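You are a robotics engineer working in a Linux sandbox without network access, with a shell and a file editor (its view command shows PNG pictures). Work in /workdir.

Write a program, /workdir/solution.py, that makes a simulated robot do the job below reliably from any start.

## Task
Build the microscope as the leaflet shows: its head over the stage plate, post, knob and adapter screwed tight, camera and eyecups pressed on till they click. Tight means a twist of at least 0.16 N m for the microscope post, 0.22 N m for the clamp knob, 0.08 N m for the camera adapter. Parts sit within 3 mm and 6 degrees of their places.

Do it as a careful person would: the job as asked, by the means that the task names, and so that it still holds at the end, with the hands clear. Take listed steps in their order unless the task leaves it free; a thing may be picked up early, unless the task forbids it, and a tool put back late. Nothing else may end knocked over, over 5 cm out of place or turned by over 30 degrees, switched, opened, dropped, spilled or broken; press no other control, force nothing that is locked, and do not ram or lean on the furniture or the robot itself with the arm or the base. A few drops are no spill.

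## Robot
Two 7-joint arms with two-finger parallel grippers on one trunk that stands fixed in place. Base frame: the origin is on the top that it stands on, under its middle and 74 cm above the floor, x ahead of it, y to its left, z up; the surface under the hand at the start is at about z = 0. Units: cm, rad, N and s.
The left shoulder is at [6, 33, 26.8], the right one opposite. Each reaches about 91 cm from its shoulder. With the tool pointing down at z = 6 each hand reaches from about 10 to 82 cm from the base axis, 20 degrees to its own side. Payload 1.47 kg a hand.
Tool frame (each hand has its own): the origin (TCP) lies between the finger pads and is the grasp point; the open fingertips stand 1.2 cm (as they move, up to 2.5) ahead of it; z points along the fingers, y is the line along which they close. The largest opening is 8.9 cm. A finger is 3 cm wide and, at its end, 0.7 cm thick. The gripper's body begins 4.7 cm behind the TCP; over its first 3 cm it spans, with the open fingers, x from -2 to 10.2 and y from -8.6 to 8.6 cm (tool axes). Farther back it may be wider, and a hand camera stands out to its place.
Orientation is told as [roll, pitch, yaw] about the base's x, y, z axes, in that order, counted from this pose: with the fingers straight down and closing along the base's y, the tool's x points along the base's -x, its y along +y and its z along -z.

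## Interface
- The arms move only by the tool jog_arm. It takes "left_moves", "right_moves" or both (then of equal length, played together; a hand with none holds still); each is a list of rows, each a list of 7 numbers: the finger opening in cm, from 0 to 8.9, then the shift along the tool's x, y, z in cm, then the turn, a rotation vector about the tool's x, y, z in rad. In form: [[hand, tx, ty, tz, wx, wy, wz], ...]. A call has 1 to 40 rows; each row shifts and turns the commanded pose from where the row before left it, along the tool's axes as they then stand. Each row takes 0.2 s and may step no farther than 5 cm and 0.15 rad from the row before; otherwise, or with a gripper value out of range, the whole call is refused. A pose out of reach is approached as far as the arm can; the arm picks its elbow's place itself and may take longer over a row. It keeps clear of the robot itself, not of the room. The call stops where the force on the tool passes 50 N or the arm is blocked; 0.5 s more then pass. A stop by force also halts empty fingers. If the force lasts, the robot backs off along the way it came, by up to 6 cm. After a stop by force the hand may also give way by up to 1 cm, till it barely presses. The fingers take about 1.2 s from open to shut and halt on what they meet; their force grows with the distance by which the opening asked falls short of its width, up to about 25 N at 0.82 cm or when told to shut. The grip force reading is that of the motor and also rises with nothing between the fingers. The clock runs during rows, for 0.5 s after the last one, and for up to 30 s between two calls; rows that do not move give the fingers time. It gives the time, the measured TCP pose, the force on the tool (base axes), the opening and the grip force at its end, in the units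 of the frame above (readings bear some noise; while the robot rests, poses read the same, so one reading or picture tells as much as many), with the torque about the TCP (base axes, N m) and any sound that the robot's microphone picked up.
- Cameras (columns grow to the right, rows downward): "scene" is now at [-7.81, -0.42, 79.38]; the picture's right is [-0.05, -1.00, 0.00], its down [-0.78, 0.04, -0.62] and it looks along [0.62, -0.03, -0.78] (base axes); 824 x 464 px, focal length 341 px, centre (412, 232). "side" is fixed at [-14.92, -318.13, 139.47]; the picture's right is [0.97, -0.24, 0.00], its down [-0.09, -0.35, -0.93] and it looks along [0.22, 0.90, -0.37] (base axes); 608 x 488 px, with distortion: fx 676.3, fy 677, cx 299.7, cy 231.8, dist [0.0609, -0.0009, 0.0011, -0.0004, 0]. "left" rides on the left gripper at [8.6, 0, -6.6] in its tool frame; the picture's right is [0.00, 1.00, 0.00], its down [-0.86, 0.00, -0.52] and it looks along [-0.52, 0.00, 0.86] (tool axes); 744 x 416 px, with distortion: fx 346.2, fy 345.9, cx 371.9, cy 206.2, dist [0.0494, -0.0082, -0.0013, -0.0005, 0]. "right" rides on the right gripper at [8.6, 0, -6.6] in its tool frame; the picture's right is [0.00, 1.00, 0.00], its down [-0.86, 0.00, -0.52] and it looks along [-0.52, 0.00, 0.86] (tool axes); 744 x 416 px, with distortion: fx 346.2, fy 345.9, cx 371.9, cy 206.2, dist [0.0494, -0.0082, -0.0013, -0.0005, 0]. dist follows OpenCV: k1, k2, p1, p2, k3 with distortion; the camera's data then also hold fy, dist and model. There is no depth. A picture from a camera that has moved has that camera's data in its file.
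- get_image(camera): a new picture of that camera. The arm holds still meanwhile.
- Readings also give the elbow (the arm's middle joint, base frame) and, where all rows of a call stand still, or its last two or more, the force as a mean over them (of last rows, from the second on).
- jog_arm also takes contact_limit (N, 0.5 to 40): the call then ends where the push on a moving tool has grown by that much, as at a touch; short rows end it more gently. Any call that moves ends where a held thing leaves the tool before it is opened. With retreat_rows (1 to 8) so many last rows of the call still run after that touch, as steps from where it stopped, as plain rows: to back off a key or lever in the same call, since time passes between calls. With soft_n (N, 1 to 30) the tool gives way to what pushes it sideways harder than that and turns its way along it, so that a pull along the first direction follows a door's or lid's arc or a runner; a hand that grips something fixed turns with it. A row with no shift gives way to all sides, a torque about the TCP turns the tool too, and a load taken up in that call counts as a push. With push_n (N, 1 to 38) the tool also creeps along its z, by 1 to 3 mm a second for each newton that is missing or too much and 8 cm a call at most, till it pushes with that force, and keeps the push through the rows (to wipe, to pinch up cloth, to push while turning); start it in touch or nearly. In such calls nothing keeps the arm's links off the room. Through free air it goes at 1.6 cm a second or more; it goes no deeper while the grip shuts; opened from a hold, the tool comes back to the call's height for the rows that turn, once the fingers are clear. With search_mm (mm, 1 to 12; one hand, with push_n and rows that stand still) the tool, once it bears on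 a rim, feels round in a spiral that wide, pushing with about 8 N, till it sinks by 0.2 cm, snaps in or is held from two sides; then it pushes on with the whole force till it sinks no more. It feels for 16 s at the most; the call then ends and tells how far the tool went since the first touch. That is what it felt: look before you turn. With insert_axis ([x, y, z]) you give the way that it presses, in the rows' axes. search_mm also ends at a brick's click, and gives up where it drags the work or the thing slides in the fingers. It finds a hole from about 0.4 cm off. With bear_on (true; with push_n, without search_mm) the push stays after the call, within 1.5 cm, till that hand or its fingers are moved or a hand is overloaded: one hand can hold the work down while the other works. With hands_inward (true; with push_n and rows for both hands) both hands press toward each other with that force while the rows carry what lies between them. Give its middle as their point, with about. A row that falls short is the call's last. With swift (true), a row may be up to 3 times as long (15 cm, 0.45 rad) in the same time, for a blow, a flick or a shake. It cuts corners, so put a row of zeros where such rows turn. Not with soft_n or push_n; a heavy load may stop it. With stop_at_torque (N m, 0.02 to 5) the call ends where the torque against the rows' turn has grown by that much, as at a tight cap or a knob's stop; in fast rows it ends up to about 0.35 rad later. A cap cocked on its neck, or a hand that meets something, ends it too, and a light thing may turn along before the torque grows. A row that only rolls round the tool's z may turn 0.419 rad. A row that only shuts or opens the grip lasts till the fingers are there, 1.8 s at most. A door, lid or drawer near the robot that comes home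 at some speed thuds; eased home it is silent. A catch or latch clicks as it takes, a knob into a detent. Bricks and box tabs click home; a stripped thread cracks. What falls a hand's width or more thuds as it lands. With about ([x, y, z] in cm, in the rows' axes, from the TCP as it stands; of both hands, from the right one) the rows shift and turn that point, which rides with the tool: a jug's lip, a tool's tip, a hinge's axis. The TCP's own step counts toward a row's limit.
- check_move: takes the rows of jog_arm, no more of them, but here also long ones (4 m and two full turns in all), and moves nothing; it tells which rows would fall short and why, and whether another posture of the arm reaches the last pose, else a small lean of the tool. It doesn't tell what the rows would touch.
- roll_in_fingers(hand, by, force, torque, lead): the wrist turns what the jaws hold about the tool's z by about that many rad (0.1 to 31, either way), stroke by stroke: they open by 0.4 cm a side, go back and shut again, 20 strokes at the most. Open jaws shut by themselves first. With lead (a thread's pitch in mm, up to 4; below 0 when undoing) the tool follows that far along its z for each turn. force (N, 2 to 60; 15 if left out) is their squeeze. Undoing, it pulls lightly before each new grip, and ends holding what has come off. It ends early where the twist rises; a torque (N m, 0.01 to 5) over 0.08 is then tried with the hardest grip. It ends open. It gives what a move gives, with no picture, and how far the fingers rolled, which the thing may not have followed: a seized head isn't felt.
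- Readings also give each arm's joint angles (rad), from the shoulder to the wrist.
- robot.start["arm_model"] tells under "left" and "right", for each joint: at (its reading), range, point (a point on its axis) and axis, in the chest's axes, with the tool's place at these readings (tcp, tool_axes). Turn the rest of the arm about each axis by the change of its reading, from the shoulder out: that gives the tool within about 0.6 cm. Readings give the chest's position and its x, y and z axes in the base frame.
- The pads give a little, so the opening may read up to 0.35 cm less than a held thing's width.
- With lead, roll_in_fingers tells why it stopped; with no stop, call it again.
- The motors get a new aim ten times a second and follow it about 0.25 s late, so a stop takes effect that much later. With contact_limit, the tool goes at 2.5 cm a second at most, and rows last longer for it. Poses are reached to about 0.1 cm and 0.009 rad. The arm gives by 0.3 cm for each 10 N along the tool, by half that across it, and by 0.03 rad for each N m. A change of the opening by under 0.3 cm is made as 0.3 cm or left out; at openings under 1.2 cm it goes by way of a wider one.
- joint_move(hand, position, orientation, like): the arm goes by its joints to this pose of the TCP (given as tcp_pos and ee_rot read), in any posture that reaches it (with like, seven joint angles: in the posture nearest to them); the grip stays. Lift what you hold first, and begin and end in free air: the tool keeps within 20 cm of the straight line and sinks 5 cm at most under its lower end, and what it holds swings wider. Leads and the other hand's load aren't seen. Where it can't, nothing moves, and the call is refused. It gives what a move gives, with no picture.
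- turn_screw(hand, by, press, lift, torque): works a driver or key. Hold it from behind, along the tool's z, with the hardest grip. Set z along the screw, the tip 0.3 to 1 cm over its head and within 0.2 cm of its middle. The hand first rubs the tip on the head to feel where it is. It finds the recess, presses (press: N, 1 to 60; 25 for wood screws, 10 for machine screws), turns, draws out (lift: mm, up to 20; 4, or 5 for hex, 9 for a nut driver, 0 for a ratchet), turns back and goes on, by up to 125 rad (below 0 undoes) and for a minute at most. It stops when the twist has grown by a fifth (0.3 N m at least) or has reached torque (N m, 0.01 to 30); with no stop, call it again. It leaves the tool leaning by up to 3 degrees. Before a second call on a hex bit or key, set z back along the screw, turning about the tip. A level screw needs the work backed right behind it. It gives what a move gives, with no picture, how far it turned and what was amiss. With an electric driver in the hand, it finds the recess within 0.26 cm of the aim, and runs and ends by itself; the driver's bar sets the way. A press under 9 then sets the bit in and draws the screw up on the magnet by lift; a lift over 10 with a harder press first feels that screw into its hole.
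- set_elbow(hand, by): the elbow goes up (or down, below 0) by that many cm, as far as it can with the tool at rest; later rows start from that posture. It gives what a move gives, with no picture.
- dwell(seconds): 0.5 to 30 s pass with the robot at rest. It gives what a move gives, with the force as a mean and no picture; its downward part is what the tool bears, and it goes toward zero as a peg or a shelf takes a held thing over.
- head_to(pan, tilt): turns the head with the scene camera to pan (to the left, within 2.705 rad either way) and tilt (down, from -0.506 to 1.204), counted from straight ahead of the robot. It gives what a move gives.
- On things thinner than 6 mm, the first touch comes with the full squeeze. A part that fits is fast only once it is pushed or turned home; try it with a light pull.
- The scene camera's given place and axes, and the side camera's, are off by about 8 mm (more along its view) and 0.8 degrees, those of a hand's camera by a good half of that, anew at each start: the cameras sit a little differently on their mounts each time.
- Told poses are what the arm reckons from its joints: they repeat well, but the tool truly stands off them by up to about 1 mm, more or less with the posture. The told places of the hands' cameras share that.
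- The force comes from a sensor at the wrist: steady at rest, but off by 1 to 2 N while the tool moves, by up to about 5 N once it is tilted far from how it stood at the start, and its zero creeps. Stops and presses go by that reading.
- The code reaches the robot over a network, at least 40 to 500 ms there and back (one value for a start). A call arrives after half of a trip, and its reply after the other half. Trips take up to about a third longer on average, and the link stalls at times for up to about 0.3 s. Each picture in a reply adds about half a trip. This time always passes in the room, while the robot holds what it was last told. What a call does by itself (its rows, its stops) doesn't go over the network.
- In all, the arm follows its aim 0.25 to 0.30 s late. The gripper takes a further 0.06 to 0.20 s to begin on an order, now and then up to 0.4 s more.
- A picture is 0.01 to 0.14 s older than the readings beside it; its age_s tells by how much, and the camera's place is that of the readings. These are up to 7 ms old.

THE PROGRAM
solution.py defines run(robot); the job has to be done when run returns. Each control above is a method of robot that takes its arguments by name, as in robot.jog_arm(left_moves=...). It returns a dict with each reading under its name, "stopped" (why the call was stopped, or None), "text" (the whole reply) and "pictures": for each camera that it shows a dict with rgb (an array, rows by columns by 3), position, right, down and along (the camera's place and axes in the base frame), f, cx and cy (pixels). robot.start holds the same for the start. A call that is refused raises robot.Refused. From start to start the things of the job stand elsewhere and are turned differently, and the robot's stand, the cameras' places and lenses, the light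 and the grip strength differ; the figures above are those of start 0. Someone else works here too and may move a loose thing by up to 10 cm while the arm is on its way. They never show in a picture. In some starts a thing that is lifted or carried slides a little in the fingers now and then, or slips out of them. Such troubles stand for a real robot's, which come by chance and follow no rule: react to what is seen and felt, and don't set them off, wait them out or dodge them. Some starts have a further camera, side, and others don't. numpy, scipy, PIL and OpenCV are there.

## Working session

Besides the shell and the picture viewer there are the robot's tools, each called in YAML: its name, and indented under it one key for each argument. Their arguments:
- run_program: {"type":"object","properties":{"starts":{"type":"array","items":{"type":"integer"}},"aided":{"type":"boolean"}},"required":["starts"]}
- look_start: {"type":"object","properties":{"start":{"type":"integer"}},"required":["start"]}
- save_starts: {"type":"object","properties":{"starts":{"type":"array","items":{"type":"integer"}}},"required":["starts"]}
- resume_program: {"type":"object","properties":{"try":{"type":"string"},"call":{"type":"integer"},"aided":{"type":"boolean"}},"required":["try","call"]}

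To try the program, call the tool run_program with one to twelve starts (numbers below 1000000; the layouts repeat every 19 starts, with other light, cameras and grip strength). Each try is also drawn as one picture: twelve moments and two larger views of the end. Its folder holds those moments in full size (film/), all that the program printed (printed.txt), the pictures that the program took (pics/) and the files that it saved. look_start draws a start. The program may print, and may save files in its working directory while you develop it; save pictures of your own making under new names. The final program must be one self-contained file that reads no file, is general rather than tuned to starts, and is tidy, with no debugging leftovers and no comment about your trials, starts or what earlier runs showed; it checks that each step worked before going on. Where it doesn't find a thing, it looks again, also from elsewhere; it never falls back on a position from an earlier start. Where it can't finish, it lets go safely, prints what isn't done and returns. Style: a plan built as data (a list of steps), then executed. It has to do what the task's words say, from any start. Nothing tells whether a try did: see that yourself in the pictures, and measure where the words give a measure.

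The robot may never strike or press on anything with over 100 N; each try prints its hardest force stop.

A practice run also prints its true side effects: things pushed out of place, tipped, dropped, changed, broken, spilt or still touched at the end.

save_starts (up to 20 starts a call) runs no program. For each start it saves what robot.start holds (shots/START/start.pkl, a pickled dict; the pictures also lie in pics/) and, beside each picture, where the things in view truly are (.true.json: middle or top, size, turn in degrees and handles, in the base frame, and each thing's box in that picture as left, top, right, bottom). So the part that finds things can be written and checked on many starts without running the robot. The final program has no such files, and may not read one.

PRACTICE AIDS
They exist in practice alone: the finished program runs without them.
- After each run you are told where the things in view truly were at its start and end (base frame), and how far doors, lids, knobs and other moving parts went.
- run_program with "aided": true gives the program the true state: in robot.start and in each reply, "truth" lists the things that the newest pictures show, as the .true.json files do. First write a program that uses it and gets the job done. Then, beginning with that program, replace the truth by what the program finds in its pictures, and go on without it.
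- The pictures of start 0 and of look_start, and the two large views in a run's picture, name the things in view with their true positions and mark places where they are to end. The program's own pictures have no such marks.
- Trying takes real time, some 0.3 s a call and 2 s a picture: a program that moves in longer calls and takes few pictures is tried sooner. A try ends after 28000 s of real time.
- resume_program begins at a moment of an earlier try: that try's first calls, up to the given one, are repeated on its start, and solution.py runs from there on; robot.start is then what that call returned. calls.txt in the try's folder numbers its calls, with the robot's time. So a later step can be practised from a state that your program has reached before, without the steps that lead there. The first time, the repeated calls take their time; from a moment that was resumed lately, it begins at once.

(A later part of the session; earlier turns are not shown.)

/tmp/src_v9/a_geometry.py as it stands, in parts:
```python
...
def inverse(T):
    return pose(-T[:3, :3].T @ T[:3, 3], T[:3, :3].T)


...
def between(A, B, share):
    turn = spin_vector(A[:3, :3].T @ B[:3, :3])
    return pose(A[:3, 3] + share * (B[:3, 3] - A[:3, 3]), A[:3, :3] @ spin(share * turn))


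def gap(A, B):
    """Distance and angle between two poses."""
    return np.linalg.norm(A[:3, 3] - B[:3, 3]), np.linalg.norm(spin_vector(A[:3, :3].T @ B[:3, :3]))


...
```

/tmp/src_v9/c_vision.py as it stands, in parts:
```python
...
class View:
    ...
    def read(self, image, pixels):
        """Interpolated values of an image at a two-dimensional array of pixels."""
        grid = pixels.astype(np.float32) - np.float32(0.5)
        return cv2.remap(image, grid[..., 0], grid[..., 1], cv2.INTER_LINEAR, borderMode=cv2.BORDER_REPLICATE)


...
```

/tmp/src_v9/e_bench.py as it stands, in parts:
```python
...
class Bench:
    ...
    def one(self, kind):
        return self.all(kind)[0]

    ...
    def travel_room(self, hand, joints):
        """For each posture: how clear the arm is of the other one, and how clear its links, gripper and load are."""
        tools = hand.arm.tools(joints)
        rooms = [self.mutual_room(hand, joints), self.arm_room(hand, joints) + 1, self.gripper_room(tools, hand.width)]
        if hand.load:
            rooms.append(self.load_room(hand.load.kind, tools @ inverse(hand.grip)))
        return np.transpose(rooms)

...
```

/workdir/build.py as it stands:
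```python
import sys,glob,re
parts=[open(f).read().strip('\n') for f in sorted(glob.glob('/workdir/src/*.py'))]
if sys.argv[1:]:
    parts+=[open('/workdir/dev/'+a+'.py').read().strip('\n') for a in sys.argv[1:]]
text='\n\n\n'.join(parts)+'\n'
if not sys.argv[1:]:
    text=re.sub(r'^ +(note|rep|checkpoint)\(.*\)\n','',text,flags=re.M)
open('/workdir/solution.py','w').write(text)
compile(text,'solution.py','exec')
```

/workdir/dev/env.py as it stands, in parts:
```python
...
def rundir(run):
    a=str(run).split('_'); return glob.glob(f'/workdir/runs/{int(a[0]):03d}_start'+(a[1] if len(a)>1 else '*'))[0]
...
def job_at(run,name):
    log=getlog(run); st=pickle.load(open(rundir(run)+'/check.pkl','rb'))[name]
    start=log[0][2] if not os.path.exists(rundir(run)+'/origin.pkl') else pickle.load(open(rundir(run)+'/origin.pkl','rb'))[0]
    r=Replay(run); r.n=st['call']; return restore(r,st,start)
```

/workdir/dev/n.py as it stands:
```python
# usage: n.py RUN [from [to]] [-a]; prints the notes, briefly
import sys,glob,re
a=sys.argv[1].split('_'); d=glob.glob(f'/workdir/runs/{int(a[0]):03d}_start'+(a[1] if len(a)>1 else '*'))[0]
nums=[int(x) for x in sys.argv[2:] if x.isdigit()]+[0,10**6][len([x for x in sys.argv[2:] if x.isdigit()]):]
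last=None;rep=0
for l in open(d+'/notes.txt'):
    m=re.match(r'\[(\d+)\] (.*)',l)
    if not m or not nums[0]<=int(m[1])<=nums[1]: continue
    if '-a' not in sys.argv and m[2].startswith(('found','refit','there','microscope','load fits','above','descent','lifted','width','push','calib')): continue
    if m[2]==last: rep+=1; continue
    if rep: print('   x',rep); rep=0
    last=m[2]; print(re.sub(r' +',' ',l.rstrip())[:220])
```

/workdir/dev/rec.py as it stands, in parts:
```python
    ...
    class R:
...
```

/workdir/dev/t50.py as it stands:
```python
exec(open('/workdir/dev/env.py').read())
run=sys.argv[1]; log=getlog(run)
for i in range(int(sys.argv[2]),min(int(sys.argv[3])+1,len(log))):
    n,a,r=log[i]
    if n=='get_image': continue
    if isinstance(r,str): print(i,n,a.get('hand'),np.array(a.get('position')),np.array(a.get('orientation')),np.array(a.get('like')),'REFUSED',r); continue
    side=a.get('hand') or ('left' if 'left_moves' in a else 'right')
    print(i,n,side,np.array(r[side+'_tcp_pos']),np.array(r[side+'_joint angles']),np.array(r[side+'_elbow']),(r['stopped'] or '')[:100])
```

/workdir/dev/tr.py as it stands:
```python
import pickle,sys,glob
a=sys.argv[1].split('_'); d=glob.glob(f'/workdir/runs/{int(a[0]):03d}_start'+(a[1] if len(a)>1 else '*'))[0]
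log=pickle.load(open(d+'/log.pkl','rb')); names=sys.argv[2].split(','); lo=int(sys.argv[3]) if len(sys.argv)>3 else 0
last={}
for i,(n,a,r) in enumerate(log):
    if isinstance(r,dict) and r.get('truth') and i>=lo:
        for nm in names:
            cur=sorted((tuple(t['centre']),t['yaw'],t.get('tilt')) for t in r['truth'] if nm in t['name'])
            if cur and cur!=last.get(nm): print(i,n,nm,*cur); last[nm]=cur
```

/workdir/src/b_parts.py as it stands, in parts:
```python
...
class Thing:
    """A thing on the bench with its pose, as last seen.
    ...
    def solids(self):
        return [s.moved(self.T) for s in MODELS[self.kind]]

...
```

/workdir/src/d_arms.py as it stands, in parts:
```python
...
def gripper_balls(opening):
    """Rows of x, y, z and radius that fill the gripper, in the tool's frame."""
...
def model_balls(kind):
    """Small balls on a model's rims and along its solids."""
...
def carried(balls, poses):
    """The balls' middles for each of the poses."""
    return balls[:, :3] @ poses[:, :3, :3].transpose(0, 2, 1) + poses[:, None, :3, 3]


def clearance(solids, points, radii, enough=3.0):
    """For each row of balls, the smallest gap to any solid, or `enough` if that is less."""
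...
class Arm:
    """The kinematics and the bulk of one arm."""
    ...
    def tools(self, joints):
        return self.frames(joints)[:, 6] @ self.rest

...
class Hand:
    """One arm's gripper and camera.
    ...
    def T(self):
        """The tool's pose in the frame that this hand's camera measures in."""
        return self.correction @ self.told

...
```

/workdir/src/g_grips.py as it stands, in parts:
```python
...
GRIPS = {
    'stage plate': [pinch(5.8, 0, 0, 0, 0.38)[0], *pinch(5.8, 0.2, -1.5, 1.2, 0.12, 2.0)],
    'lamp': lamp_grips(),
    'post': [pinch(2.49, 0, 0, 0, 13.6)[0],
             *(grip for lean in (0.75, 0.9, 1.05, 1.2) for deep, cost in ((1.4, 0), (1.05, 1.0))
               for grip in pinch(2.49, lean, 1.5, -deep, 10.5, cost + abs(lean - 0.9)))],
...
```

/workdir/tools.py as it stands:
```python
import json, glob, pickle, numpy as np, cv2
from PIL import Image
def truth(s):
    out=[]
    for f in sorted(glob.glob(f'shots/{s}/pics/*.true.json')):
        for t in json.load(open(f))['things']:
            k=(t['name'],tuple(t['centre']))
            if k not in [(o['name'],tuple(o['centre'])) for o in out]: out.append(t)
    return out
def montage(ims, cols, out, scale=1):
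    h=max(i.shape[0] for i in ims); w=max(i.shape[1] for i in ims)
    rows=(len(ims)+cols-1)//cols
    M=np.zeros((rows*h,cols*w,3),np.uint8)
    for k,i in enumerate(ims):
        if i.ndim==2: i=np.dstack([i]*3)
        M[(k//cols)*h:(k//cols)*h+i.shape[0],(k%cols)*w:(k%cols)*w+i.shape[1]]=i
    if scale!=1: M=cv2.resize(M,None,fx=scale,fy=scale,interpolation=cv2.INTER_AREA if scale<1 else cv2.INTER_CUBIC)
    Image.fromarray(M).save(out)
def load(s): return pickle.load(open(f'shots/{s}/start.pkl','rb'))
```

resume_program:
  try: "039_start137"
  call: 52
  aided: true

```text
start 137: the program ran to its end; ended at 203 s after 37 calls; force stops 0; side effects: none; picture: runs/042_start137/film.png
truly, at the start (base frame, cm): stage plate middle [45.2, 32.5, 1.1], turned 130.0 degrees; spot lamp middle [56.4, -23.5, 1.5], turned -53.0 degrees; spot lamp middle [65.9, -3.7, 1.5], turned -39.0 degrees; spacer sleeve middle [60.6, -13.8, 6.2], turned 102.0 degrees; focus arm middle [45.9, -13.5, 3.7], turned 90.0 degrees; microscope head middle [45.2, -24.2, 6.6], turned 90.0 degrees; eyepiece middle [41.5, 21.5, 3.2], turned 90.0 degrees; eyepiece middle [48.0, 21.5, 3.2], turned 90.0 degrees; microscope post middle [51.3, 15.1, 2.4], turned 90.0 degrees; clamp knob middle [67.1, 22.1, 1.4], turned 10.0 degrees; eyecup middle [54.7, 21.5, 1.5], turned 90.0 degrees; eyecup middle [61.5, 21.5, 1.5], turned 90.0 degrees; camera adapter middle [68.8, 13.1, 1.9], turned -106.0 degrees; microscope camera middle [53.1, 35.4, 2.3], turned -84.0 degrees; microscope leaflet middle [20.7, 3.4, 13.3], turned 82.0 degrees; microscope base middle [51.5, 2.0, 2.2], turned 90.0 degrees
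truly, at the end (base frame, cm): stage plate middle [52.1, 2.0, 2.7], turned 99.0 degrees; spot lamp middle [56.4, -23.5, 1.5], turned -53.0 degrees; spot lamp middle [65.9, -3.7, 1.5], turned -39.0 degrees; spacer sleeve middle [60.6, -13.8, 6.2], turned 102.0 degrees; focus arm middle [45.9, -13.5, 3.7], turned 90.0 degrees; microscope head middle [45.2, -24.2, 6.6], turned 90.0 degrees; eyepiece middle [41.5, 21.5, 3.2], turned 90.0 degrees; eyepiece middle [48.0, 21.5, 3.2], turned 90.0 degrees; microscope post middle [51.3, 15.1, 2.4], turned 90.0 degrees; clamp knob middle [66.9, 22.1, 1.4], turned 19.0 degrees; eyecup middle [54.7, 21.5, 1.5], turned 90.0 degrees; eyecup middle [61.5, 21.5, 1.5], turned 90.0 degrees; camera adapter middle [68.8, 13.1, 1.9], turned -106.0 degrees; microscope camera middle [53.1, 35.4, 2.3], turned -84.0 degrees; microscope base middle [51.5, 2.0, 2.2], turned 90.0 degrees; work tray middle [51.5, 2.0, 1.1], turned 90.0 degrees
cpu 2
```

```bash
cd /workdir && cat runs/042_start137/notes.txt | cut -c1-200; python3 dev/tr.py 42_137 'stage plate' | tail -3
```

```text
[1] load fits 0.49 [0.49 0.49 0.49 0.49 0.49]
[1] load stage plate [-0.   -0.01 -0.  ] [-0.  0.  0.] sight 0.03 0.49
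[1] sight [-0.04  0.    0.01] 0.60
[1] sight [-0.04  0.    0.01] 0.60
[1] ---- (0, 0)
[3] above  [-0.06 -0.05  0.63] [0.1 0.  0.7] 5.77 
[5] press  [-0.04  0.02  0.15] [-2.1  1.4  5.1] 5.77 
[6] rub  [ 0.13 -0.01  0.15] [-0.1 -0.5  2.6] 5.77 
[6] True [([52.0, 2.0, 2.9], 1), ([51.5, 2.0, 2.2], 0)]
[6] ---- (0.1, -0.1)
[8] above  [0.02 0.05 0.7 ] [0.  0.  0.2] 5.77 
[10] press  [0.02 0.01 0.23] [-0.1  0.9  3. ] 5.77 
[11] rub  [ 0.26 -0.07  0.14] [ 0.3 -0.2  2.6] 5.77 
[11] True [([52.0, 2.0, 2.8], 1), ([51.5, 2.0, 2.2], 0)]
[11] ---- (0.2, 0)
[13] above  [ 0.03 -0.02  0.69] [ 0.6 -0.5  0.1] 5.77 
[15] press  [ 0.02 -0.03  0.22] [-0.8  0.7  3. ] 5.77 
[16] rub  [0.32 0.01 0.14] [-0.2  0.2  1.1] 5.77 
[16] True [([52.0, 2.1, 2.8], 2), ([51.5, 2.0, 2.2], 0)]
[16] ---- (-0.25, 0)
[18] above  [-0.01 -0.03  0.65] [ 0.4 -0.1 -0.1] 5.77 
[20] press  [-0.08 -0.1   0.14] [0.8 1.  3.5] 5.77 
[21] rub  [-0.11 -0.21  0.13] [ 1.1 -0.2  1.6] 5.77 
[21] True [([52.1, 2.1, 2.8], 2), ([51.5, 2.0, 2.2], 0)]
[21] ---- (0, 0.3)
[23] above  [0.09 0.   0.62] [ 0.6 -0.2  0.2] 5.77 
[25] press  [0.01 0.02 0.25] [ 0.4 -0.5  2.2] 5.77 
[26] rub  [-0.03  0.18  0.12] [ 0.3 -0.2  0.8] 5.77 
[26] True [([52.0, 2.1, 2.8], 3), ([51.5, 2.0, 2.2], 0)]
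[26] ---- (0.1, -0.1)
[28] above  [ 0.02 -0.02  0.73] [ 0.2 -0.2  0.3] 5.77 
[30] press  [-0.   -0.03  0.18] [-2.1  1.9  3.1] 5.77 
[31] rub  [ 0.17 -0.1   0.15] [-0.2 -0.3  1.4] 5.77 
[31] True [([52.1, 2.0, 2.9], 1), ([51.5, 2.0, 2.2], 0)]
[37] microscope [[-0.    0.02  0.02 -0.11 -0.03  0.06]] 0.60
[37] seated stage plate [ 0.    0.02 -0.07] [-0.09 -0.4  -0.  ] 0.63
30 jog_arm stage plate ((52.2, 1.9, 2.9), 99.0, 0)
31 jog_arm stage plate ((52.1, 2.0, 2.9), 99.0, 1)
32 jog_arm stage plate ((52.1, 2.0, 2.7), 99.0, 0)
```

```bash
cd /workdir
python3 build.py && python3 dev/lint.py; python3 build.py rec; rm -rf /tmp/src_v10; cp -r src /tmp/src_v10
```

```text
unused global _
UNDEFINED move {'stride'}
2499 lines; 0 over 120
```

run_program:
  starts: [130,131,132,133,134,135]
  aided: true

```text
start 130: the program ran to its end; ended at 1466 s after 650 calls; force stops 0; side effects: none; picture: runs/043_start130/film.png
truly, at the start (base frame, cm): stage plate middle [32.0, 29.9, 0.4], turned -40.0 degrees; spot lamp middle [70.5, -6.2, 0.8], turned 166.0 degrees; spot lamp middle [66.1, 9.0, 1.5], turned 137.0 degrees; spacer sleeve middle [61.5, -13.5, 6.2], turned 90.0 degrees; focus arm middle [45.9, -13.5, 3.7], turned 90.0 degrees; microscope head middle [41.6, -25.5, 6.6], turned -175.0 degrees; eyepiece middle [39.6, 20.9, 3.2], turned 82.0 degrees; eyepiece middle [48.0, 21.5, 3.2], turned 90.0 degrees; microscope post middle [51.3, 15.2, 2.4], turned 90.0 degrees; clamp knob middle [60.3, 40.2, 1.0], turned 92.0 degrees; eyecup middle [54.7, 21.5, 1.5], turned 90.0 degrees; eyecup middle [63.2, 22.0, 1.5], turned 59.0 degrees; camera adapter middle [70.0, 22.2, 1.9], turned -15.0 degrees; microscope camera middle [49.3, 38.8, 1.9],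 turned -163.0 degrees; microscope leaflet middle [20.2, -4.5, 13.3], turned 95.0 degrees; microscope base middle [51.5, 2.0, 2.2], turned 90.0 degrees
truly, at the end (base frame, cm): stage plate middle [51.8, 2.2, 2.7], turned -23.0 degrees; spot lamp middle [52.0, -2.7, 6.1], turned 91.0 degrees; spot lamp middle [51.8, 7.2, 6.1], turned -89.0 degrees; spacer sleeve middle [43.5, 2.1, 7.8], turned 119.0 degrees; focus arm middle [48.3, 2.1, 16.3], turned 91.0 degrees; microscope head middle [54.0, 2.3, 17.0], turned 92.0 degrees; eyepiece middle [59.3, -0.6, 22.3], turned -165.0 degrees; eyepiece middle [59.1, 5.5, 22.4], turned 136.0 degrees; microscope post middle [43.5, 2.0, 11.4], turned -29.0 degrees; clamp knob middle [43.5, 2.0, 20.2], turned 70.0 degrees; eyecup middle [61.1, 5.6, 24.1], turned 89.0 degrees; eyecup middle [61.2, -0.6, 24.2], turned 40.0 degrees; camera adapter middle [51.8, 2.2, 21.8], turned 2.0 degrees; microscope camera middle [51.8, 2.2, 24.8], turned -177.0 degrees
The microscope is built.
cpu 200

start 131: the program ran to its end; ended at 1550 s after 714 calls; force stops 0; side effects: none; picture: runs/043_start131/film.png
truly, at the start (base frame, cm): stage plate middle [48.2, 22.7, 1.1], turned 168.0 degrees; spot lamp middle [69.3, -26.7, 1.1], turned 94.0 degrees; spot lamp middle [59.1, -31.8, 1.5], turned 175.0 degrees; spacer sleeve middle [55.8, -23.5, 6.2], turned 1.0 degrees; focus arm middle [45.9, -23.5, 3.7], turned 90.0 degrees; microscope head middle [39.7, -39.7, 6.6], turned 52.0 degrees; eyepiece middle [41.5, 11.5, 3.2], turned 90.0 degrees; eyepiece middle [48.0, 11.5, 3.2], turned 90.0 degrees; microscope post middle [51.3, 5.1, 2.4], turned 90.0 degrees; clamp knob middle [69.9, -7.6, 1.0],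 turned 166.0 degrees; eyecup middle [54.0, 10.9, 1.5], turned 99.0 degrees; eyecup middle [61.5, 11.5, 1.5], turned 90.0 degrees; camera adapter middle [54.9, 21.8, 2.6], turned -84.0 degrees; microscope camera middle [64.5, 19.9, 2.6], turned -22.0 degrees; microscope base middle [51.5, -8.0, 2.2], turned 90.0 degrees; work tray middle [51.5, -8.0, 1.1], turned 90.0 degrees
truly, at the end (base frame, cm): stage plate middle [52.1, -7.9, 2.7], turned 138.0 degrees; spot lamp middle [52.1, -3.0, 6.1], turned -90.0 degrees; spot lamp middle [52.1, -12.9, 6.1], turned 90.0 degrees; spacer sleeve middle [43.7, -8.0, 7.8], turned 36.0 degrees; focus arm middle [48.6, -7.9, 16.3], turned 90.0 degrees; microscope head middle [54.3, -7.9, 17.0], turned 90.0 degrees; eyepiece middle [59.5, -11.1, 22.4], turned -128.0 degrees; eyepiece middle [59.4, -4.8, 22.3], turned 160.0 degrees; microscope post middle [43.7, -8.0, 11.4], turned 66.0 degrees; clamp knob middle [43.7, -8.0, 20.2], turned 38.0 degrees; eyecup middle [61.4, -11.1, 24.2], turned 69.0 degrees; eyecup middle [61.4, -4.8, 24.3], turned 108.0 degrees; camera adapter middle [52.1, -7.9, 21.8], turned -54.0 degrees; microscope camera middle [52.1, -7.9, 24.8], turned 8.0 degrees
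The microscope is built.
cpu 210

start 132: the program ran to its end; ended at 1323 s after 611 calls; force stops 0; side effects: none; picture: runs/043_start132/film.png
truly, at the start (base frame, cm): stage plate middle [40.2, 19.9, 1.1], turned 106.0 degrees; spot lamp middle [71.1, -17.8, 0.8], turned 92.0 degrees; spot lamp middle [69.7, -2.1, 0.8], turned -56.0 degrees; spacer sleeve middle [58.2, -22.6, 6.2], turned 88.0 degrees; focus arm middle [45.9, -23.5, 3.7], turned 90.0 degrees; microscope head middle [43.1, -37.8, 6.6], turned -20.0 degrees; eyepiece middle [41.5, 11.5, 3.2], turned 90.0 degrees; eyepiece middle [48.0, 11.5, 3.2], turned 90.0 degrees; microscope post middle [51.3, 5.1, 2.4], turned 90.0 degrees; clamp knob middle [60.4, 19.1, 1.7], turned 142.0 degrees; eyecup middle [54.7, 11.5, 1.5], turned 90.0 degrees; eyecup middle [61.5, 11.5, 1.5], turned 90.0 degrees; camera adapter middle [56.6, 29.9, 1.9], turned 168.0 degrees; microscope camera middle [70.3, 15.1, 1.9], turned 120.0 degrees; microscope base middle [51.5, -8.0, 2.2], turned 90.0 degrees; work tray middle [51.5, -8.0, 1.1], turned 90.0 degrees
truly, at the end (base frame, cm): stage plate middle [52.0, -8.0, 2.7], turned 121.0 degrees; spot lamp middle [52.1, -13.0, 6.1], turned 90.0 degrees; spot lamp middle [52.1, -3.1, 6.1], turned -90.0 degrees; spacer sleeve middle [43.7, -8.0, 7.8], turned 73.0 degrees; focus arm middle [48.5, -8.1, 16.3], turned 89.0 degrees; microscope head middle [54.2, -8.1, 17.0], turned 90.0 degrees; eyepiece middle [59.3, -11.2, 22.3], turned 41.0 degrees; eyepiece middle [59.3, -5.1, 22.3], turned 100.0 degrees; microscope post middle [43.6, -8.0, 11.4], turned 68.0 degrees; clamp knob middle [43.6, -8.0, 20.2], turned 126.0 degrees; eyecup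 middle [61.2, -5.1, 24.2], turned 80.0 degrees; eyecup middle [61.2, -11.3, 24.2], turned 114.0 degrees; camera adapter middle [52.0, -8.1, 21.8], turned 154.0 degrees; microscope camera middle [52.0, -8.1, 24.8], turned -30.0 degrees
The microscope is built.
cpu 162

start 133: the program ran to its end; ended at 1495 s after 634 calls; force stops 0; side effects: none; picture: runs/043_start133/film.png
truly, at the start (base frame, cm): stage plate middle [67.4, 12.9, 0.9], turned -157.0 degrees; spot lamp middle [68.2, -27.0, 0.9], turned -13.0 degrees; spot lamp middle [60.7, -39.5, 1.2], turned 28.0 degrees; spacer sleeve middle [59.1, -22.6, 6.2], turned -30.0 degrees; focus arm middle [45.9, -23.5, 3.7], turned 90.0 degrees; microscope head middle [44.5, -36.9, 6.6], turned -65.0 degrees; eyepiece middle [40.3, 10.8, 3.2], turned -22.0 degrees; eyepiece middle [46.2, 10.5, 3.2], turned 128.0 degrees; microscope post middle [51.3, 5.1, 2.4], turned 90.0 degrees; clamp knob middle [68.4, 24.2, 1.0], turned 25.0 degrees; eyecup middle [54.7, 11.5, 1.5], turned 90.0 degrees; eyecup middle [60.2, 12.1, 1.5], turned 13.0 degrees; camera adapter middle [48.1, 18.5, 2.6], turned -3.0 degrees; microscope camera middle [52.1, 30.3, 1.9], turned 86.0 degrees; microscope leaflet middle [25.8, -18.7, 13.3], turned 90.0 degrees; microscope base middle [51.5, -8.0, 2.2], turned 90.0 degrees
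truly, at the end (base frame, cm): stage plate middle [52.0, -8.0, 2.7], turned 158.0 degrees; spot lamp middle [52.1, -13.0, 6.1], turned 90.0 degrees; spot lamp middle [52.0, -3.1, 6.1], turned -90.0 degrees; spacer sleeve middle [43.6, -8.1, 7.8], turned -4.0 degrees; focus arm middle [48.5, -8.1, 16.3], turned 90.0 degrees; microscope head middle [54.2, -8.1, 17.0], turned 91.0 degrees; eyepiece middle [59.3, -11.1, 22.3], turned 107.0 degrees; eyepiece middle [59.3, -4.9, 22.3], turned 171.0 degrees; microscope post middle [43.6, -8.1, 11.4], turned -134.0 degrees; clamp knob middle [43.6, -8.1, 20.2], turned -38.0 degrees; eyecup middle [61.1, -4.9, 24.2], turned 89.0 degrees; eyecup middle [61.2, -11.1, 24.2], turned 57.0 degrees; camera adapter middle [52.0, -8.1, 21.8], turned 12.0 degrees; microscope camera middle [52.0, -8.1, 24.8], turned 158.0 degrees
The microscope is built.
cpu 159

start 134: the program ran to its end; ended at 1374 s after 568 calls; force stops 0; side effects: none; picture: runs/043_start134/film.png
truly, at the start (base frame, cm): stage plate middle [42.6, 41.4, 1.1], turned -178.0 degrees; spot lamp middle [70.0, -15.4, 0.8], turned -66.0 degrees; spot lamp middle [56.5, -11.7, 1.5], turned -142.0 degrees; spacer sleeve middle [60.3, -2.1, 6.2], turned -84.0 degrees; focus arm middle [45.9, -3.5, 3.7], turned 90.0 degrees; microscope head middle [43.9, -17.4, 6.6], turned 76.0 degrees; eyepiece middle [41.5, 31.5, 3.2], turned 90.0 degrees; eyepiece middle [48.0, 31.5, 3.2], turned 90.0 degrees; microscope post middle [51.3, 25.1, 2.4], turned 90.0 degrees; clamp knob middle [50.2, 52.4, 1.0], turned -83.0 degrees; eyecup middle [54.7, 31.5, 1.5], turned 90.0 degrees; eyecup middle [62.2, 32.2, 1.5], turned -11.0 degrees; camera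 adapter middle [60.7, 45.4, 2.3], turned -131.0 degrees; microscope camera middle [69.7, 23.0, 1.9], turned -49.0 degrees; microscope leaflet middle [21.7, 1.9, 13.3], turned 96.0 degrees; microscope base middle [51.5, 12.0, 2.2], turned 90.0 degrees
truly, at the end (base frame, cm): stage plate middle [52.0, 12.0, 2.7], turned 137.0 degrees; spot lamp middle [52.1, 16.9, 6.1], turned -90.0 degrees; spot lamp middle [52.0, 7.0, 6.1], turned 90.0 degrees; spacer sleeve middle [43.7, 12.0, 7.8], turned 19.0 degrees; focus arm middle [48.5, 11.9, 16.3], turned 89.0 degrees; microscope head middle [54.2, 11.9, 17.0], turned 91.0 degrees; eyepiece middle [59.2, 15.0, 22.3], turned 72.0 degrees; eyepiece middle [59.3, 8.8, 22.3], turned 42.0 degrees; microscope post middle [43.6, 12.0, 11.4], turned 145.0 degrees; clamp knob middle [43.6, 12.0, 20.2], turned 171.0 degrees; eyecup middle [61.2, 8.9, 24.2], turned 70.0 degrees; eyecup middle [61.1, 15.0, 24.2], turned -28.0 degrees; camera adapter middle [52.0, 11.8, 21.8], turned 112.0 degrees; microscope camera middle [52.0, 11.8, 24.8], turned -78.0 degrees
The microscope is built.
cpu 153

start 135: the program ran to its end; ended at 864 s after 406 calls; force stops 0; side effects: ms spacer on the floor; picture: runs/043_start135/film.png
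truly, at the start (base frame, cm): stage plate middle [63.6, 40.8, 0.4], turned -37.0 degrees; spot lamp middle [68.2, -22.1, 0.8], turned 145.0 degrees; spot lamp middle [66.4, -12.6, 1.4], turned 153.0 degrees; spacer sleeve middle [61.5, -13.5, 6.2], turned 90.0 degrees; focus arm middle [45.9, -13.5, 3.7], turned 90.0 degrees; microscope head middle [44.0, -25.3, 6.6], turned -17.0 degrees; eyepiece middle [41.5, 21.5, 3.2], turned 90.0 degrees; eyepiece middle [48.0, 21.5, 3.2], turned 90.0 degrees; microscope post middle [51.3, 15.1, 2.4], turned 90.0 degrees; clamp knob middle [42.2, 37.4, 1.0], turned -158.0 degrees; eyecup middle [54.7, 21.5, 1.5], turned 90.0 degrees; eyecup middle [62.5, 21.0, 1.5], turned 121.0 degrees; camera adapter middle [59.6, 28.2, 2.6], turned 66.0 degrees; microscope camera middle [43.3, 27.9, 2.6], turned -70.0 degrees; microscope base middle [51.5, 2.0, 2.2], turned 90.0 degrees; work tray middle [51.5, 2.0, 1.1], turned 90.0 degrees
truly, at the end (base frame, cm): stage plate middle [52.1, 2.0, 2.7], turned -68.0 degrees; spot lamp middle [52.1, 6.9, 6.1], turned -90.0 degrees; spot lamp middle [52.1, -3.0, 6.1], turned 90.0 degrees; spacer sleeve middle [73.5, -56.6, -72.4], turned 164.0 degrees; focus arm middle [45.9, -13.5, 3.7], turned 90.0 degrees; microscope head middle [44.0, -25.3, 6.6], turned -17.0 degrees; eyepiece middle [41.5, 21.5, 3.2], turned 90.0 degrees; eyepiece middle [48.0, 21.5, 3.2], turned 90.0 degrees; microscope post middle [43.7, 2.0, 11.4], turned -107.0 degrees; clamp knob middle [42.2, 37.4, 1.0], turned -158.0 degrees; eyecup middle [54.7, 21.5, 1.5], turned 90.0 degrees; eyecup middle [62.5, 21.0, 1.5], turned 121.0 degrees; camera adapter middle [59.6, 28.2, 2.6], turned 66.0 degrees; microscope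 camera middle [43.3, 27.9, 2.6], turned -70.0 degrees
sleeve: the sleeve is not to be found.
Not done: sleeve, focus arm, clamp knob, focus arm over the stage, head, camera adapter, camera, left eyepiece, right eyepiece, head straight, left eyecup, right eyecup, head straight at the end.
cpu 171
```

```bash
cd /workdir && python3 dev/n.py 43_135 200 | grep -v "^ *x" | cut -c1-170 | head -60; python3 dev/tr.py 43_135 'sleeve' | head -30; grep -h TROUBLE runs/043_start13[0-4]/notes.txt | cut -c1-130
```

```text
[203] leg post 4.90 right 6 0.00 [ 57.53 -34. 0.01] False
[214] load post [-0.05 0.02 -0.07] [-0. -0. 0.] sight -0.10 0.53
[216] HEARD thud
[217] load post [ 0.02 -0.01 0.03] [-0. 0.01 0. ] sight -0.00 0.47
[218] HEARD thud
[220] put down [0.05 0.03 0.03] [-2. 0.6 -0.1]
[222] leg post 0.07 right 0 0.00 [43.73 2.09 2.28] True
[234] load post [0. 0.01 0. ] [0.01 0. 0. ] sight -0.09 0.31
[237] load post [0. 0.01 0. ] [ 0. -0. 0.] sight -0.13 0.45
[238] == post hover t 448.50
[239] load post [ 0. -0. 0.] [-0. 0. 0.] sight -0.12 0.43
[239] sight [-0.03 -0.12 0.02] 0.62
[239] sight [-0.02 -0.12 0.03] 0.73
[242] press [ 0.05 -0.12 0.36] [-1. -0.4 3.1] 2.48
[243] roll 31 18.50 None
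[244] roll 31 18.69 the twist at the wrist rose to the torque asked for
[250] seated post [-0.03 -0.09 -0.06] [-0.42 -0.06 0. ] 0.54
[250] == sleeve t 548.10
[250] leg sleeve 1.21 right 2 0.65 [43.71 2. 2.26] True
[254] seek sleeve [[-0.05 -0.04 1. ] / [54.43 -7.85 0.73]] 0.07
[261] seek sleeve [[ 0.3 0.03 0.95] / [59.4 0.68 2.76]] 0.03
[279] seek sleeve [[-0.14 -0.02 0.99] / [38.95 1.23 2.04]] 0.04
[300] seek sleeve [[ -0.02 0.01 1. ] / [ 45.34 -44.32 -0.01]] 0.01
[300] TROUBLE the sleeve is not to be found None ['', '']
[300] leg sleeve 19.04 right 9 9.00 [ 56.04 -40. 0.4 ] False
[307] seek sleeve [[ 0. -0. 1. ] / [72.46 -3.24 -0.04]] 0.04
[313] seek sleeve [[-0.01 -0.03 1. ] / [55.88 0.28 2.29]] 0.07
[331] seek sleeve [[ 0.01 0.02 1. ] / [32.25 -7.24 0.02]] 0.07
[352] seek sleeve [[ 0.01 0.01 1. ] / [ 45.38 -44.28 -0.01]] 0.01
[352] TROUBLE the sleeve is not to be found None ['', '']
[352] leg sleeve 19.04 right 9 9.00 [ 56.04 -40. 0.4 ] False
[359] seek sleeve [[ 0.02 0. 1. ] / [72.46 -3.47 -0. ]] 0.04
[365] seek sleeve [[-0.04 0. 1. ] / [64.38 1.2 0.7 ]] 0.06
[383] seek sleeve [[ 0.01 0.02 1. ] / [32.24 -7.33 0.02]] 0.07
[404] seek sleeve [[ 0.01 0. 1. ] / [ 45.37 -44.26 -0.01]] 0.01
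[404] TROUBLE the sleeve is not to be found None ['', '']
0 start sleeve ((61.5, -13.5, 6.2), 90.0, 0)
216 joint_move sleeve ((78.9, -33.1, -60.5), 167.0, 177)
217 get_image sleeve ((77.3, -40.3, -65.3), 168.0, 106)
218 jog_arm sleeve ((73.5, -56.6, -72.4), 164.0, 90)
[482] TROUBLE the eyepiece has slipped stopped in row 6 (right hand): the held thing left the tool; the commanded pose is now the 
[561] TROUBLE the eyepiece has slipped stopped (right hand): the held thing left the tool; the commanded pose is now the measured 
[151] TROUBLE the lamp has slipped stopped in row 7 (right hand): the held thing left the tool; the commanded pose is now the meas
[172] TROUBLE the lamp has slipped stopped in row 7 (right hand): the held thing left the tool; the commanded pose is now the meas
[342] TROUBLE the fingers missed the knob None ['', '']
[171] TROUBLE not seated
```

```bash
cd /workdir && python3 dev/t50.py 43_135 211 219; python3 dev/tr.py 43_135 'post' 205 | head -12; python3 - <<'E'
import pickle
log=pickle.load(open('runs/043_start135/log.pkl','rb'))
for i in (215,216):
    n,a,r=log[i]; print(i,n,a); print('   ',[l for l in r['text'].split('\n') if not any(l.startswith(p) for p in('left_','chest','head'))])
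E
ls runs/043_start135/film; grep -n -E "^ *21[3-7]\b" runs/043_start135/calls.txt | cut -c1-250
```

```text
212 jog_arm right [49.59 15.15  3.83] [ 0.97  0.7  -0.04  1.74 -1.11  0.56  1.88] [ 19.1  -14.21  45.8 ] 
213 jog_arm right [49.48 15.21  8.87] [ 0.95  0.59 -0.01  1.77 -1.04  0.62  1.77] [ 18.12 -16.09  48.2 ] 
215 joint_move right [49.56 15.09 34.88] [ 0.98  0.3   0.02  1.5  -0.66  1.05  1.26] [ 13.5  -21.6   53.21] 
216 joint_move right [ 57.11 -32.67  15.58] [ 0.34  0.3   0.    2.04 -1.01  1.17 -0.89] [ 19.   -28.4   53.21] 
218 jog_arm right [ 57.23 -32.7   11.3 ] [ 0.34  0.41 -0.01  2.03 -1.05  1.13 -0.81] [ 21.39 -27.51  51.67] 
219 jog_arm right [ 57.25 -32.67  10.75] [ 0.34  0.41 -0.01  2.04 -1.06  1.12 -0.79] [ 21.7 -27.4  51.5] stopped in row 9 (right hand): the force on the tool changed by as much as was asked; the commanded 
205 joint_move post ((51.3, 15.1, 2.4), 90.0, 90)
212 jog_arm post ((51.2, 15.1, 2.4), 90.0, 90)
213 jog_arm post ((51.1, 15.2, 7.5), 90.0, 90)
215 joint_move post ((51.2, 15.1, 33.5), 90.0, 90)
216 joint_move post ((57.4, -34.0, 13.9), -156.0, 1)
218 jog_arm post ((57.6, -34.0, 9.6), -156.0, 1)
219 jog_arm post ((57.6, -34.0, 9.1), -156.0, 0)
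221 jog_arm post ((57.5, -34.0, 9.1), -156.0, 0)
232 jog_arm post ((57.5, -34.1, 9.1), -156.0, 0)
233 jog_arm post ((57.5, -34.1, 14.0), -156.0, 0)
235 joint_move post ((43.7, 2.3, 24.6), -111.0, 1)
236 joint_move post ((43.8, 2.2, 16.6), -111.0, 1)
215 joint_move {'hand': 'right', 'position': [49.547505416756515, 15.152117869682638, 34.89069575452437], 'orientation': [0.004782253932135827, 0.6682402654267827, -3.1386787149505415], 'like': [1.0046370604086388, 0.29929276710618097, -0.007, 1.5066597326387527, -0.6487413490236139, 1.0387522074654603, 1.2500788724428555]}
    ['t: 412.3', 'right_tcp_pos: [49.56, 15.09, 34.88]', 'right_ee_rot: [0.005, 0.666, 3.14]', 'right_wrist_force: [0.3, 2.3, -2.8]', 'right_wrist_torque: [-0.27, 0.03, -0.2]', 'right_grip_width: 2.48', 'right_gripper_force: 27.1', 'right_joint angles: [0.983, 0.3, 0.021, 1.503, -0.656, 1.047, 1.257]', 'right_elbow: [13.5, -21.6, 53.21]']
216 joint_move {'hand': 'right', 'position': [57.146502842491785, -32.651445541931764, 15.64421253020248], 'orientation': [-0.008995867835582594, -0.8990689954814024, -1.3031491974264828], 'like': [0.34085874407777245, 0.3091847941039772, 0.0, 2.0339834829367676, -1.008113857210413, 1.1735768355652174, -0.8923039729621323]}
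    ['t: 416.2', 'right_tcp_pos: [57.11, -32.67, 15.58]', 'right_ee_rot: [-0.003, -0.899, -1.307]', 'right_wrist_force: [-1.7, 0.5, -2.0]', 'right_wrist_torque: [-0.04, -0.17, 0.21]', 'right_grip_width: 2.48', 'right_gripper_force: 26.9', 'right_joint angles: [0.339, 0.305, 0.002, 2.04, -1.011, 1.169, -0.887]', 'right_elbow: [19.0, -28.4, 53.21]', 'heard: thud']
00_0s.png
01_26s.png
02_57s.png
03_97s.png
04_133s.png
05_172s.png
06_248s.png
07_311s.png
08_387s.png
09_548s.png
10_729s.png
11_864s.png
213:213 410.2 s jog_arm
214:214 410.3 s get_image
215:215 412.3 s joint_move
216:216 416.2 s joint_move
217:217 416.3 s get_image
```

```bash
cd /workdir && cat > /tmp/t.py <<'E'
exec(open('dev/env.py').read())
job=job_at('43_135','post'); b=job.bench; h=job.hands[1]; log=h.robot.log
post=b.one('post'); sl=b.one('sleeve'); print(sl.T[:3,3],sl.T[2,:3])
h.load=post; h.grip=GRIPS['post'][6].T; h.readings.update(log[215][2])
qa=np.array(log[215][2]['right_joint angles']); qb=np.array(log[216][2]['right_joint angles'])
Q=np.linspace(qa,qb,25); tools=h.arm.tools(Q); R=b.travel_room(h,Q)
balls=model_balls('post')
def gapto(tools): return clearance(sl.solids(),carried(balls,tools@inverse(h.grip)),balls[:,3],20.)
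C=np.array([between(tools[0],tools[-1],k/24) for k in range(25)])
gb=gripper_balls(2.5)
for k in range(25): print(k,tools[k,:3,3],(tools[k]@inverse(h.grip))[:3,3],R[k],'%.1f %.1f'%(gapto(tools)[k],clearance(sl.solids(),carried(gb,tools),gb[:,3],20.)[k]),'cart',C[k,:3,3],'%.1f'%gapto(C)[k])
E
python3 /tmp/t.py; python3 dev/n.py 43_135 195 215
```

```text
[ 61.54 -13.52   0.72] [0.01 0.   1.  ]
0 [49.48 15.17 34.93] [60.35 15.12 33.4 ] [9.1 6.  3.  3. ] 20.0 20.0 cart [49.48 15.17 34.93] 20.0
1 [50.73 13.4  33.9 ] [61.59 13.7  32.32] [10.28  6.    3.    3.  ] 20.0 20.0 cart [49.8  13.17 34.13] 20.0
2 [51.91 11.59 32.89] [62.73 12.22 31.18] [11.72  6.    3.    3.  ] 20.0 20.0 cart [50.11 11.18 33.32] 20.0
3 [53.01  9.73 31.9 ] [63.77 10.68 29.98] [12.82  6.    3.    3.  ] 20.0 20.0 cart [50.43  9.19 32.52] 20.0
4 [54.03  7.84 30.92] [64.71  9.08 28.73] [13.57  6.    3.    3.  ] 20.0 20.0 cart [50.75  7.2  31.72] 20.0
5 [54.97  5.9  29.97] [65.54  7.42 27.43] [14.48  6.    3.    3.  ] 20.0 20.0 cart [51.06  5.21 30.91] 20.0
6 [55.83  3.94 29.03] [66.25  5.69 26.09] [15.42  6.    3.    3.  ] 20.0 20.0 cart [51.38  3.22 30.11] 20.0
7 [56.61  1.94 28.12] [66.85  3.9  24.71] [16.5  6.   3.   3. ] 18.9 18.9 cart [51.7   1.23 29.3 ] 18.8
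8 [57.3  -0.08 27.22] [67.33  2.03 23.31] [17.69  6.    3.    3.  ] 16.7 17.0 cart [52.01 -0.77 28.5 ] 16.6
9 [57.91 -2.12 26.34] [67.68  0.1  21.88] [18.99  6.    3.    3.  ] 14.5 15.1 cart [52.33 -2.76 27.69] 14.3
10 [58.43 -4.18 25.49] [67.91 -1.9  20.45] [20.37  6.    3.    3.  ] 12.4 13.0 cart [52.65 -4.75 26.89] 12.0
11 [58.87 -6.25 24.65] [68.01 -3.97 19.01] [21.82  6.    3.    3.  ] 10.3 11.2 cart [52.97 -6.74 26.09] 9.7
12 [59.23 -8.33 23.83] [67.97 -6.1  17.59] [23.32  6.    3.    3.  ] 8.2 9.7 cart [53.28 -8.73 25.28] 7.4
13 [ 59.49 -10.41  23.04] [67.8  -8.28 16.18] [24.87  6.    3.    3.  ] 6.3 8.4 cart [ 53.6  -10.72  24.48] 5.1
14 [ 59.68 -12.5   22.26] [ 67.49 -10.51  14.81] [26.46  6.    3.    3.  ] 4.3 7.3 cart [ 53.92 -12.71  23.67] 3.1
15 [ 59.78 -14.58  21.51] [ 67.04 -12.79  13.48] [28.07  6.    3.    2.84] 2.8 6.5 cart [ 54.23 -14.71  22.87] 1.5
16 [ 59.8  -16.66  20.77] [ 66.46 -15.11  12.19] [29.7  6.   3.   2.1] 2.1 6.0 cart [ 54.55 -16.7   22.06] 0.9
17 [ 59.74 -18.73  20.06] [ 65.75 -17.46  10.97] [31.34  6.    3.    2.63] 2.6 6.4 cart [ 54.87 -18.69  21.26] 1.5
18 [ 59.59 -20.78  19.36] [ 64.91 -19.84   9.81] [32.99  6.    3.    3.  ] 4.2 6.9 cart [ 55.18 -20.68  20.46] 3.5
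19 [ 59.37 -22.82  18.69] [ 63.94 -22.22   8.74] [34.65  6.    3.    3.  ] 6.1 5.2 cart [ 55.5  -22.67  19.65] 5.7
20 [ 59.06 -24.83  18.04] [ 62.86 -24.61   7.75] [36.3  6.   3.   3. ] 8.3 3.9 cart [ 55.82 -24.66  18.85] 8.1
21 [ 58.68 -26.83  17.41] [ 61.65 -27.     6.85] [37.12  6.    3.    3.  ] 10.6 3.2 cart [ 56.13 -26.65  18.04] 10.5
22 [ 58.22 -28.79  16.79] [ 60.35 -29.37   6.05] [37.22  6.    3.    3.  ] 13.0 3.7 cart [ 56.45 -28.65  17.24] 13.0
23 [ 57.69 -30.73  16.2 ] [ 58.94 -31.72   5.35] [37.32  6.    3.    3.  ] 15.5 5.2 cart [ 56.77 -30.64  16.43] 15.5
24 [ 57.08 -32.63  15.63] [ 57.45 -34.04   4.75] [37.42  6.    3.    3.  ] 18.0 7.2 cart [ 57.08 -32.63  15.63] 18.0
[199] seated right lamp [-0.05 -0.07 0.06] [-1.23 2.95 -1.69] 0.63
[199] == post t 379.00
[199] leg post 4.75 right 6 0.00 [ 57.53 -34. 0.01] False
[203] leg post 4.90 right 6 0.00 [ 57.53 -34. 0.01] False
[214] load post [-0.05 0.02 -0.07] [-0. -0. 0.] sight -0.10 0.53
```

```bash
cd /workdir && cat > /tmp/t.py <<'E'
import pickle,glob,numpy as np
np.set_printoptions(precision=2,suppress=True,linewidth=200)
D=[]
for f in sorted(glob.glob('runs/*/log.pkl')):
    log=pickle.load(open(f,'rb')); last={}
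    for i,(n,a,r) in enumerate(log):
        if not isinstance(r,dict): continue
        if n=='joint_move' and 'like' in a and last:
            k=a['hand']+'_joint angles'; q0=np.array(last[k]); q1=np.array(a['like']); q=np.array(r[k])
            if r.get('stopped'):
                d=q1-q0; s=(q-q0)@d/(d@d)
                print(f[5:18],i,r['stopped'][:50],'s %.2f'%s,'d',d,'off',q-q0-s*d,'dt %.1f'%(r['t']-last['t']))
            else: D.append((*np.abs(q1-q0),r['t']-last['t'],np.linalg.norm(np.subtract(r[a['hand']+'_tcp_pos'],last[a['hand']+'_tcp_pos'])),np.abs(q-q1).max()))
        last=r
np.save('/tmp/D.npy',D)
E
python3 /tmp/t.py
```

```text
Traceback (most recent call last):
  File "/tmp/t.py", line 6, in <module>
    for i,(n,a,r) in enumerate(log):
          ^^^^^^^
ValueError: too many values to unpack (expected 3)
```

```bash
cd /workdir && sed -i "s/    log=pickle.load(open(f,'rb')); last={}/    log=pickle.load(open(f,'rb')); last={}\n    if len(log[0])!=3 or isinstance(log[0],dict): continue/" /tmp/t.py && python3 /tmp/t.py
```

```text
Traceback (most recent call last):
  File "/tmp/t.py", line 10, in <module>
    k=a['hand']+'_joint angles'; q0=np.array(last[k]); q1=np.array(a['like']); q=np.array(r[k])
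                                             ~~~~^^^
KeyError: 'right_joint angles'
```

```bash
cd /workdir && sed -i "s/        last=r$/        last={**last,**r}/; s/and last:/and a['hand']+'_joint angles' in last:/" /tmp/t.py && python3 /tmp/t.py
```

```text
024_start40/l 19 stopped (left hand): the force on the tool passed  s 0.61 d [-0.6   0.   -0.   -0.    0.01  0.   -0.  ] off [ 0.    0.   -0.02 -0.01  0.01  0.01  0.01] dt 1.5
027_start47/l 121 stopped (left hand): the held thing left the tool; s 0.90 d [ 0.41  0.39 -0.   -0.7  -0.77  0.49  1.45] off [ 0.   -0.04  0.01  0.03 -0.05 -0.07  0.03] dt 2.9
027_start52/l 165 stopped (left hand): the held thing left the tool; s 0.99 d [-0.25 -0.46 -0.02  0.23  0.03  0.18 -0.7 ] off [-0.02 -0.    0.03  0.01 -0.01 -0.01  0.01] dt 3.0
031_start78/l 500 stopped (left hand): the held thing left the tool; s -0.00 d [ 0.19 -0.17 -0.01 -0.66 -0.04  0.58  1.17] off [ 0.  0. -0.  0. -0.  0.  0.] dt 2.4
032_start81/l 468 stopped (left hand): the held thing left the tool; s 0.27 d [ 0.44 -0.16  0.55 -0.14 -0.98 -0.12 -0.29] off [ 0.    0.03  0.   -0.06 -0.    0.05  0.01] dt 1.5
043_start131/ 561 stopped (right hand): the held thing left the tool s 0.27 d [-0.47 -0.53  0.05 -0.24  0.9   0.65  0.  ] off [ 0.    0.12 -0.   -0.04  0.04  0.03 -0.1 ] dt 2.3
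```

```bash
cd /workdir && cat > /tmp/t2.py <<'E'
exec(open('dev/env.py').read())
for run,i in (('24_40',19),('27_47',121),('27_52',165),('32_81',468),('43_131',561)):
    log=pickle.load(open(rundir(run)+'/log.pkl','rb')); n,a,r=log[i]; side=a['hand']; k=side+'_joint angles'
    q0=np.array(next(x[2][k] for x in log[i-1::-1] if isinstance(x[2],dict) and k in x[2])); q1=np.array(a['like']); q=np.array(r[k])
    arm=Arm(log[0][2],side); T0,T1,T=arm.tools([q0,q1,q])
    S=np.linspace(0,1,201); J=arm.tools(np.linspace(q0,q1,201)); C=np.array([between(T0,T1,s) for s in S])
    for nm,P in (('joint',J),('cart',C)):
        g=np.array([gap(p,T) for p in P]); j=(g[:,0]+15*g[:,1]).argmin(); print(run,nm,'s',S[j],g[j],(T-P[j])[:3,3])
    print('   ',T0[:3,3],T1[:3,3],T[:3,3],'share per joint',(q-q0)/(q1-q0+1e-9))
D=np.load('/tmp/D.npy'); print(D.shape)
import matplotlib; 
E
python3 /tmp/t2.py 2>&1 | grep -v -E "Traceback|File|import|Module|\^"; python3 - <<'E'
import numpy as np
np.set_printoptions(precision=2,suppress=True,linewidth=200)
D=np.load('/tmp/D.npy'); dq=D[:,:7]; t=D[:,7]
m=dq.max(1)
for lo in np.arange(0,3,0.25):
    s=(m>=lo)&(m<lo+0.25)
    if s.sum(): print(lo,s.sum(),np.percentile(t[s],[0,5,25,50]))
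print(np.percentile(D[:,9],[50,90,99,100]))
E
```

```text
24_40 joint s 0.63 [0.51 0.01] [-0.02 -0.13  0.49]
24_40 cart s 0.635 [2.93 0.01] [2.87 0.32 0.49]
    [75.55 25.94 37.35] [67.39 66.51 37.46] [73.24 52.02 37.91] share per joint [ 0.61  1.    9.    4.    2.8  10.   -1.33]
27_47 joint s 0.85 [0.15 0.09] [-0.1   0.08  0.07]
27_47 cart s 0.87 [1.66 0.03] [1.48 0.02 0.74]
    [43.87 39.18  8.08] [53.09 16.57 13.99] [53.38 19.54 13.97] share per joint [ 0.91  0.78 -1.6   0.86  0.96  0.75  0.92]
27_52 joint s 0.98 [0.14 0.01] [-0.04 -0.05  0.12]
27_52 cart s 0.985 [0.19 0.01] [ 0.02 -0.18  0.08]
    [ 38.9  -23.2    8.75] [47.09 -7.61 26.43] [46.99 -8.02 26.24] share per joint [ 1.07  1.   -0.67  1.03  0.79  0.91  0.97]
32_81 joint s 0.295 [0.28 0.04] [ 0.18 -0.1   0.19]
32_81 cart s 0.26 [1.8  0.09] [ 1.04 -0.4  -1.42]
    [59.87 25.22 17.13] [51.73 -8.09 31.04] [58.79 16.16 19.33] share per joint [ 0.28  0.07  0.27  0.72  0.27 -0.16  0.25]
43_131 joint s 0.17500000000000002 [3.47 0.16] [ 0.27 -2.26 -2.62]
43_131 cart s 0.195 [4.8  0.17] [ 3.17 -2.33 -2.75]
    [40.83 11.72 10.53] [41.44 -4.66 38.9 ] [44.12  6.2  13.31] share per joint [        0.26         0.04         0.26         0.44         0.31         0.32 -96000000.  ]
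(12621, 10)
0.0 1546 [0.8 1.  1.3 1.9]
0.25 1719 [1.1 1.2 1.4 1.7]
0.5 2688 [1.3 1.5 1.7 2.1]
0.75 1527 [1.6 1.8 2.  2.2]
1.0 842 [1.9 2.  2.3 2.6]
1.25 532 [2.2 2.4 2.6 2.8]
1.5 1275 [2.5 2.6 2.9 3.1]
1.75 1215 [2.8 3.  3.3 3.5]
2.0 487 [3.  3.1 3.3 3.5]
2.25 562 [3.3 3.5 3.6 3.8]
2.5 94 [3.7 3.8 4.1 4.4]
2.75 95 [4.  4.  4.3 4.7]
[0.02 0.07 0.18 0.48]
```

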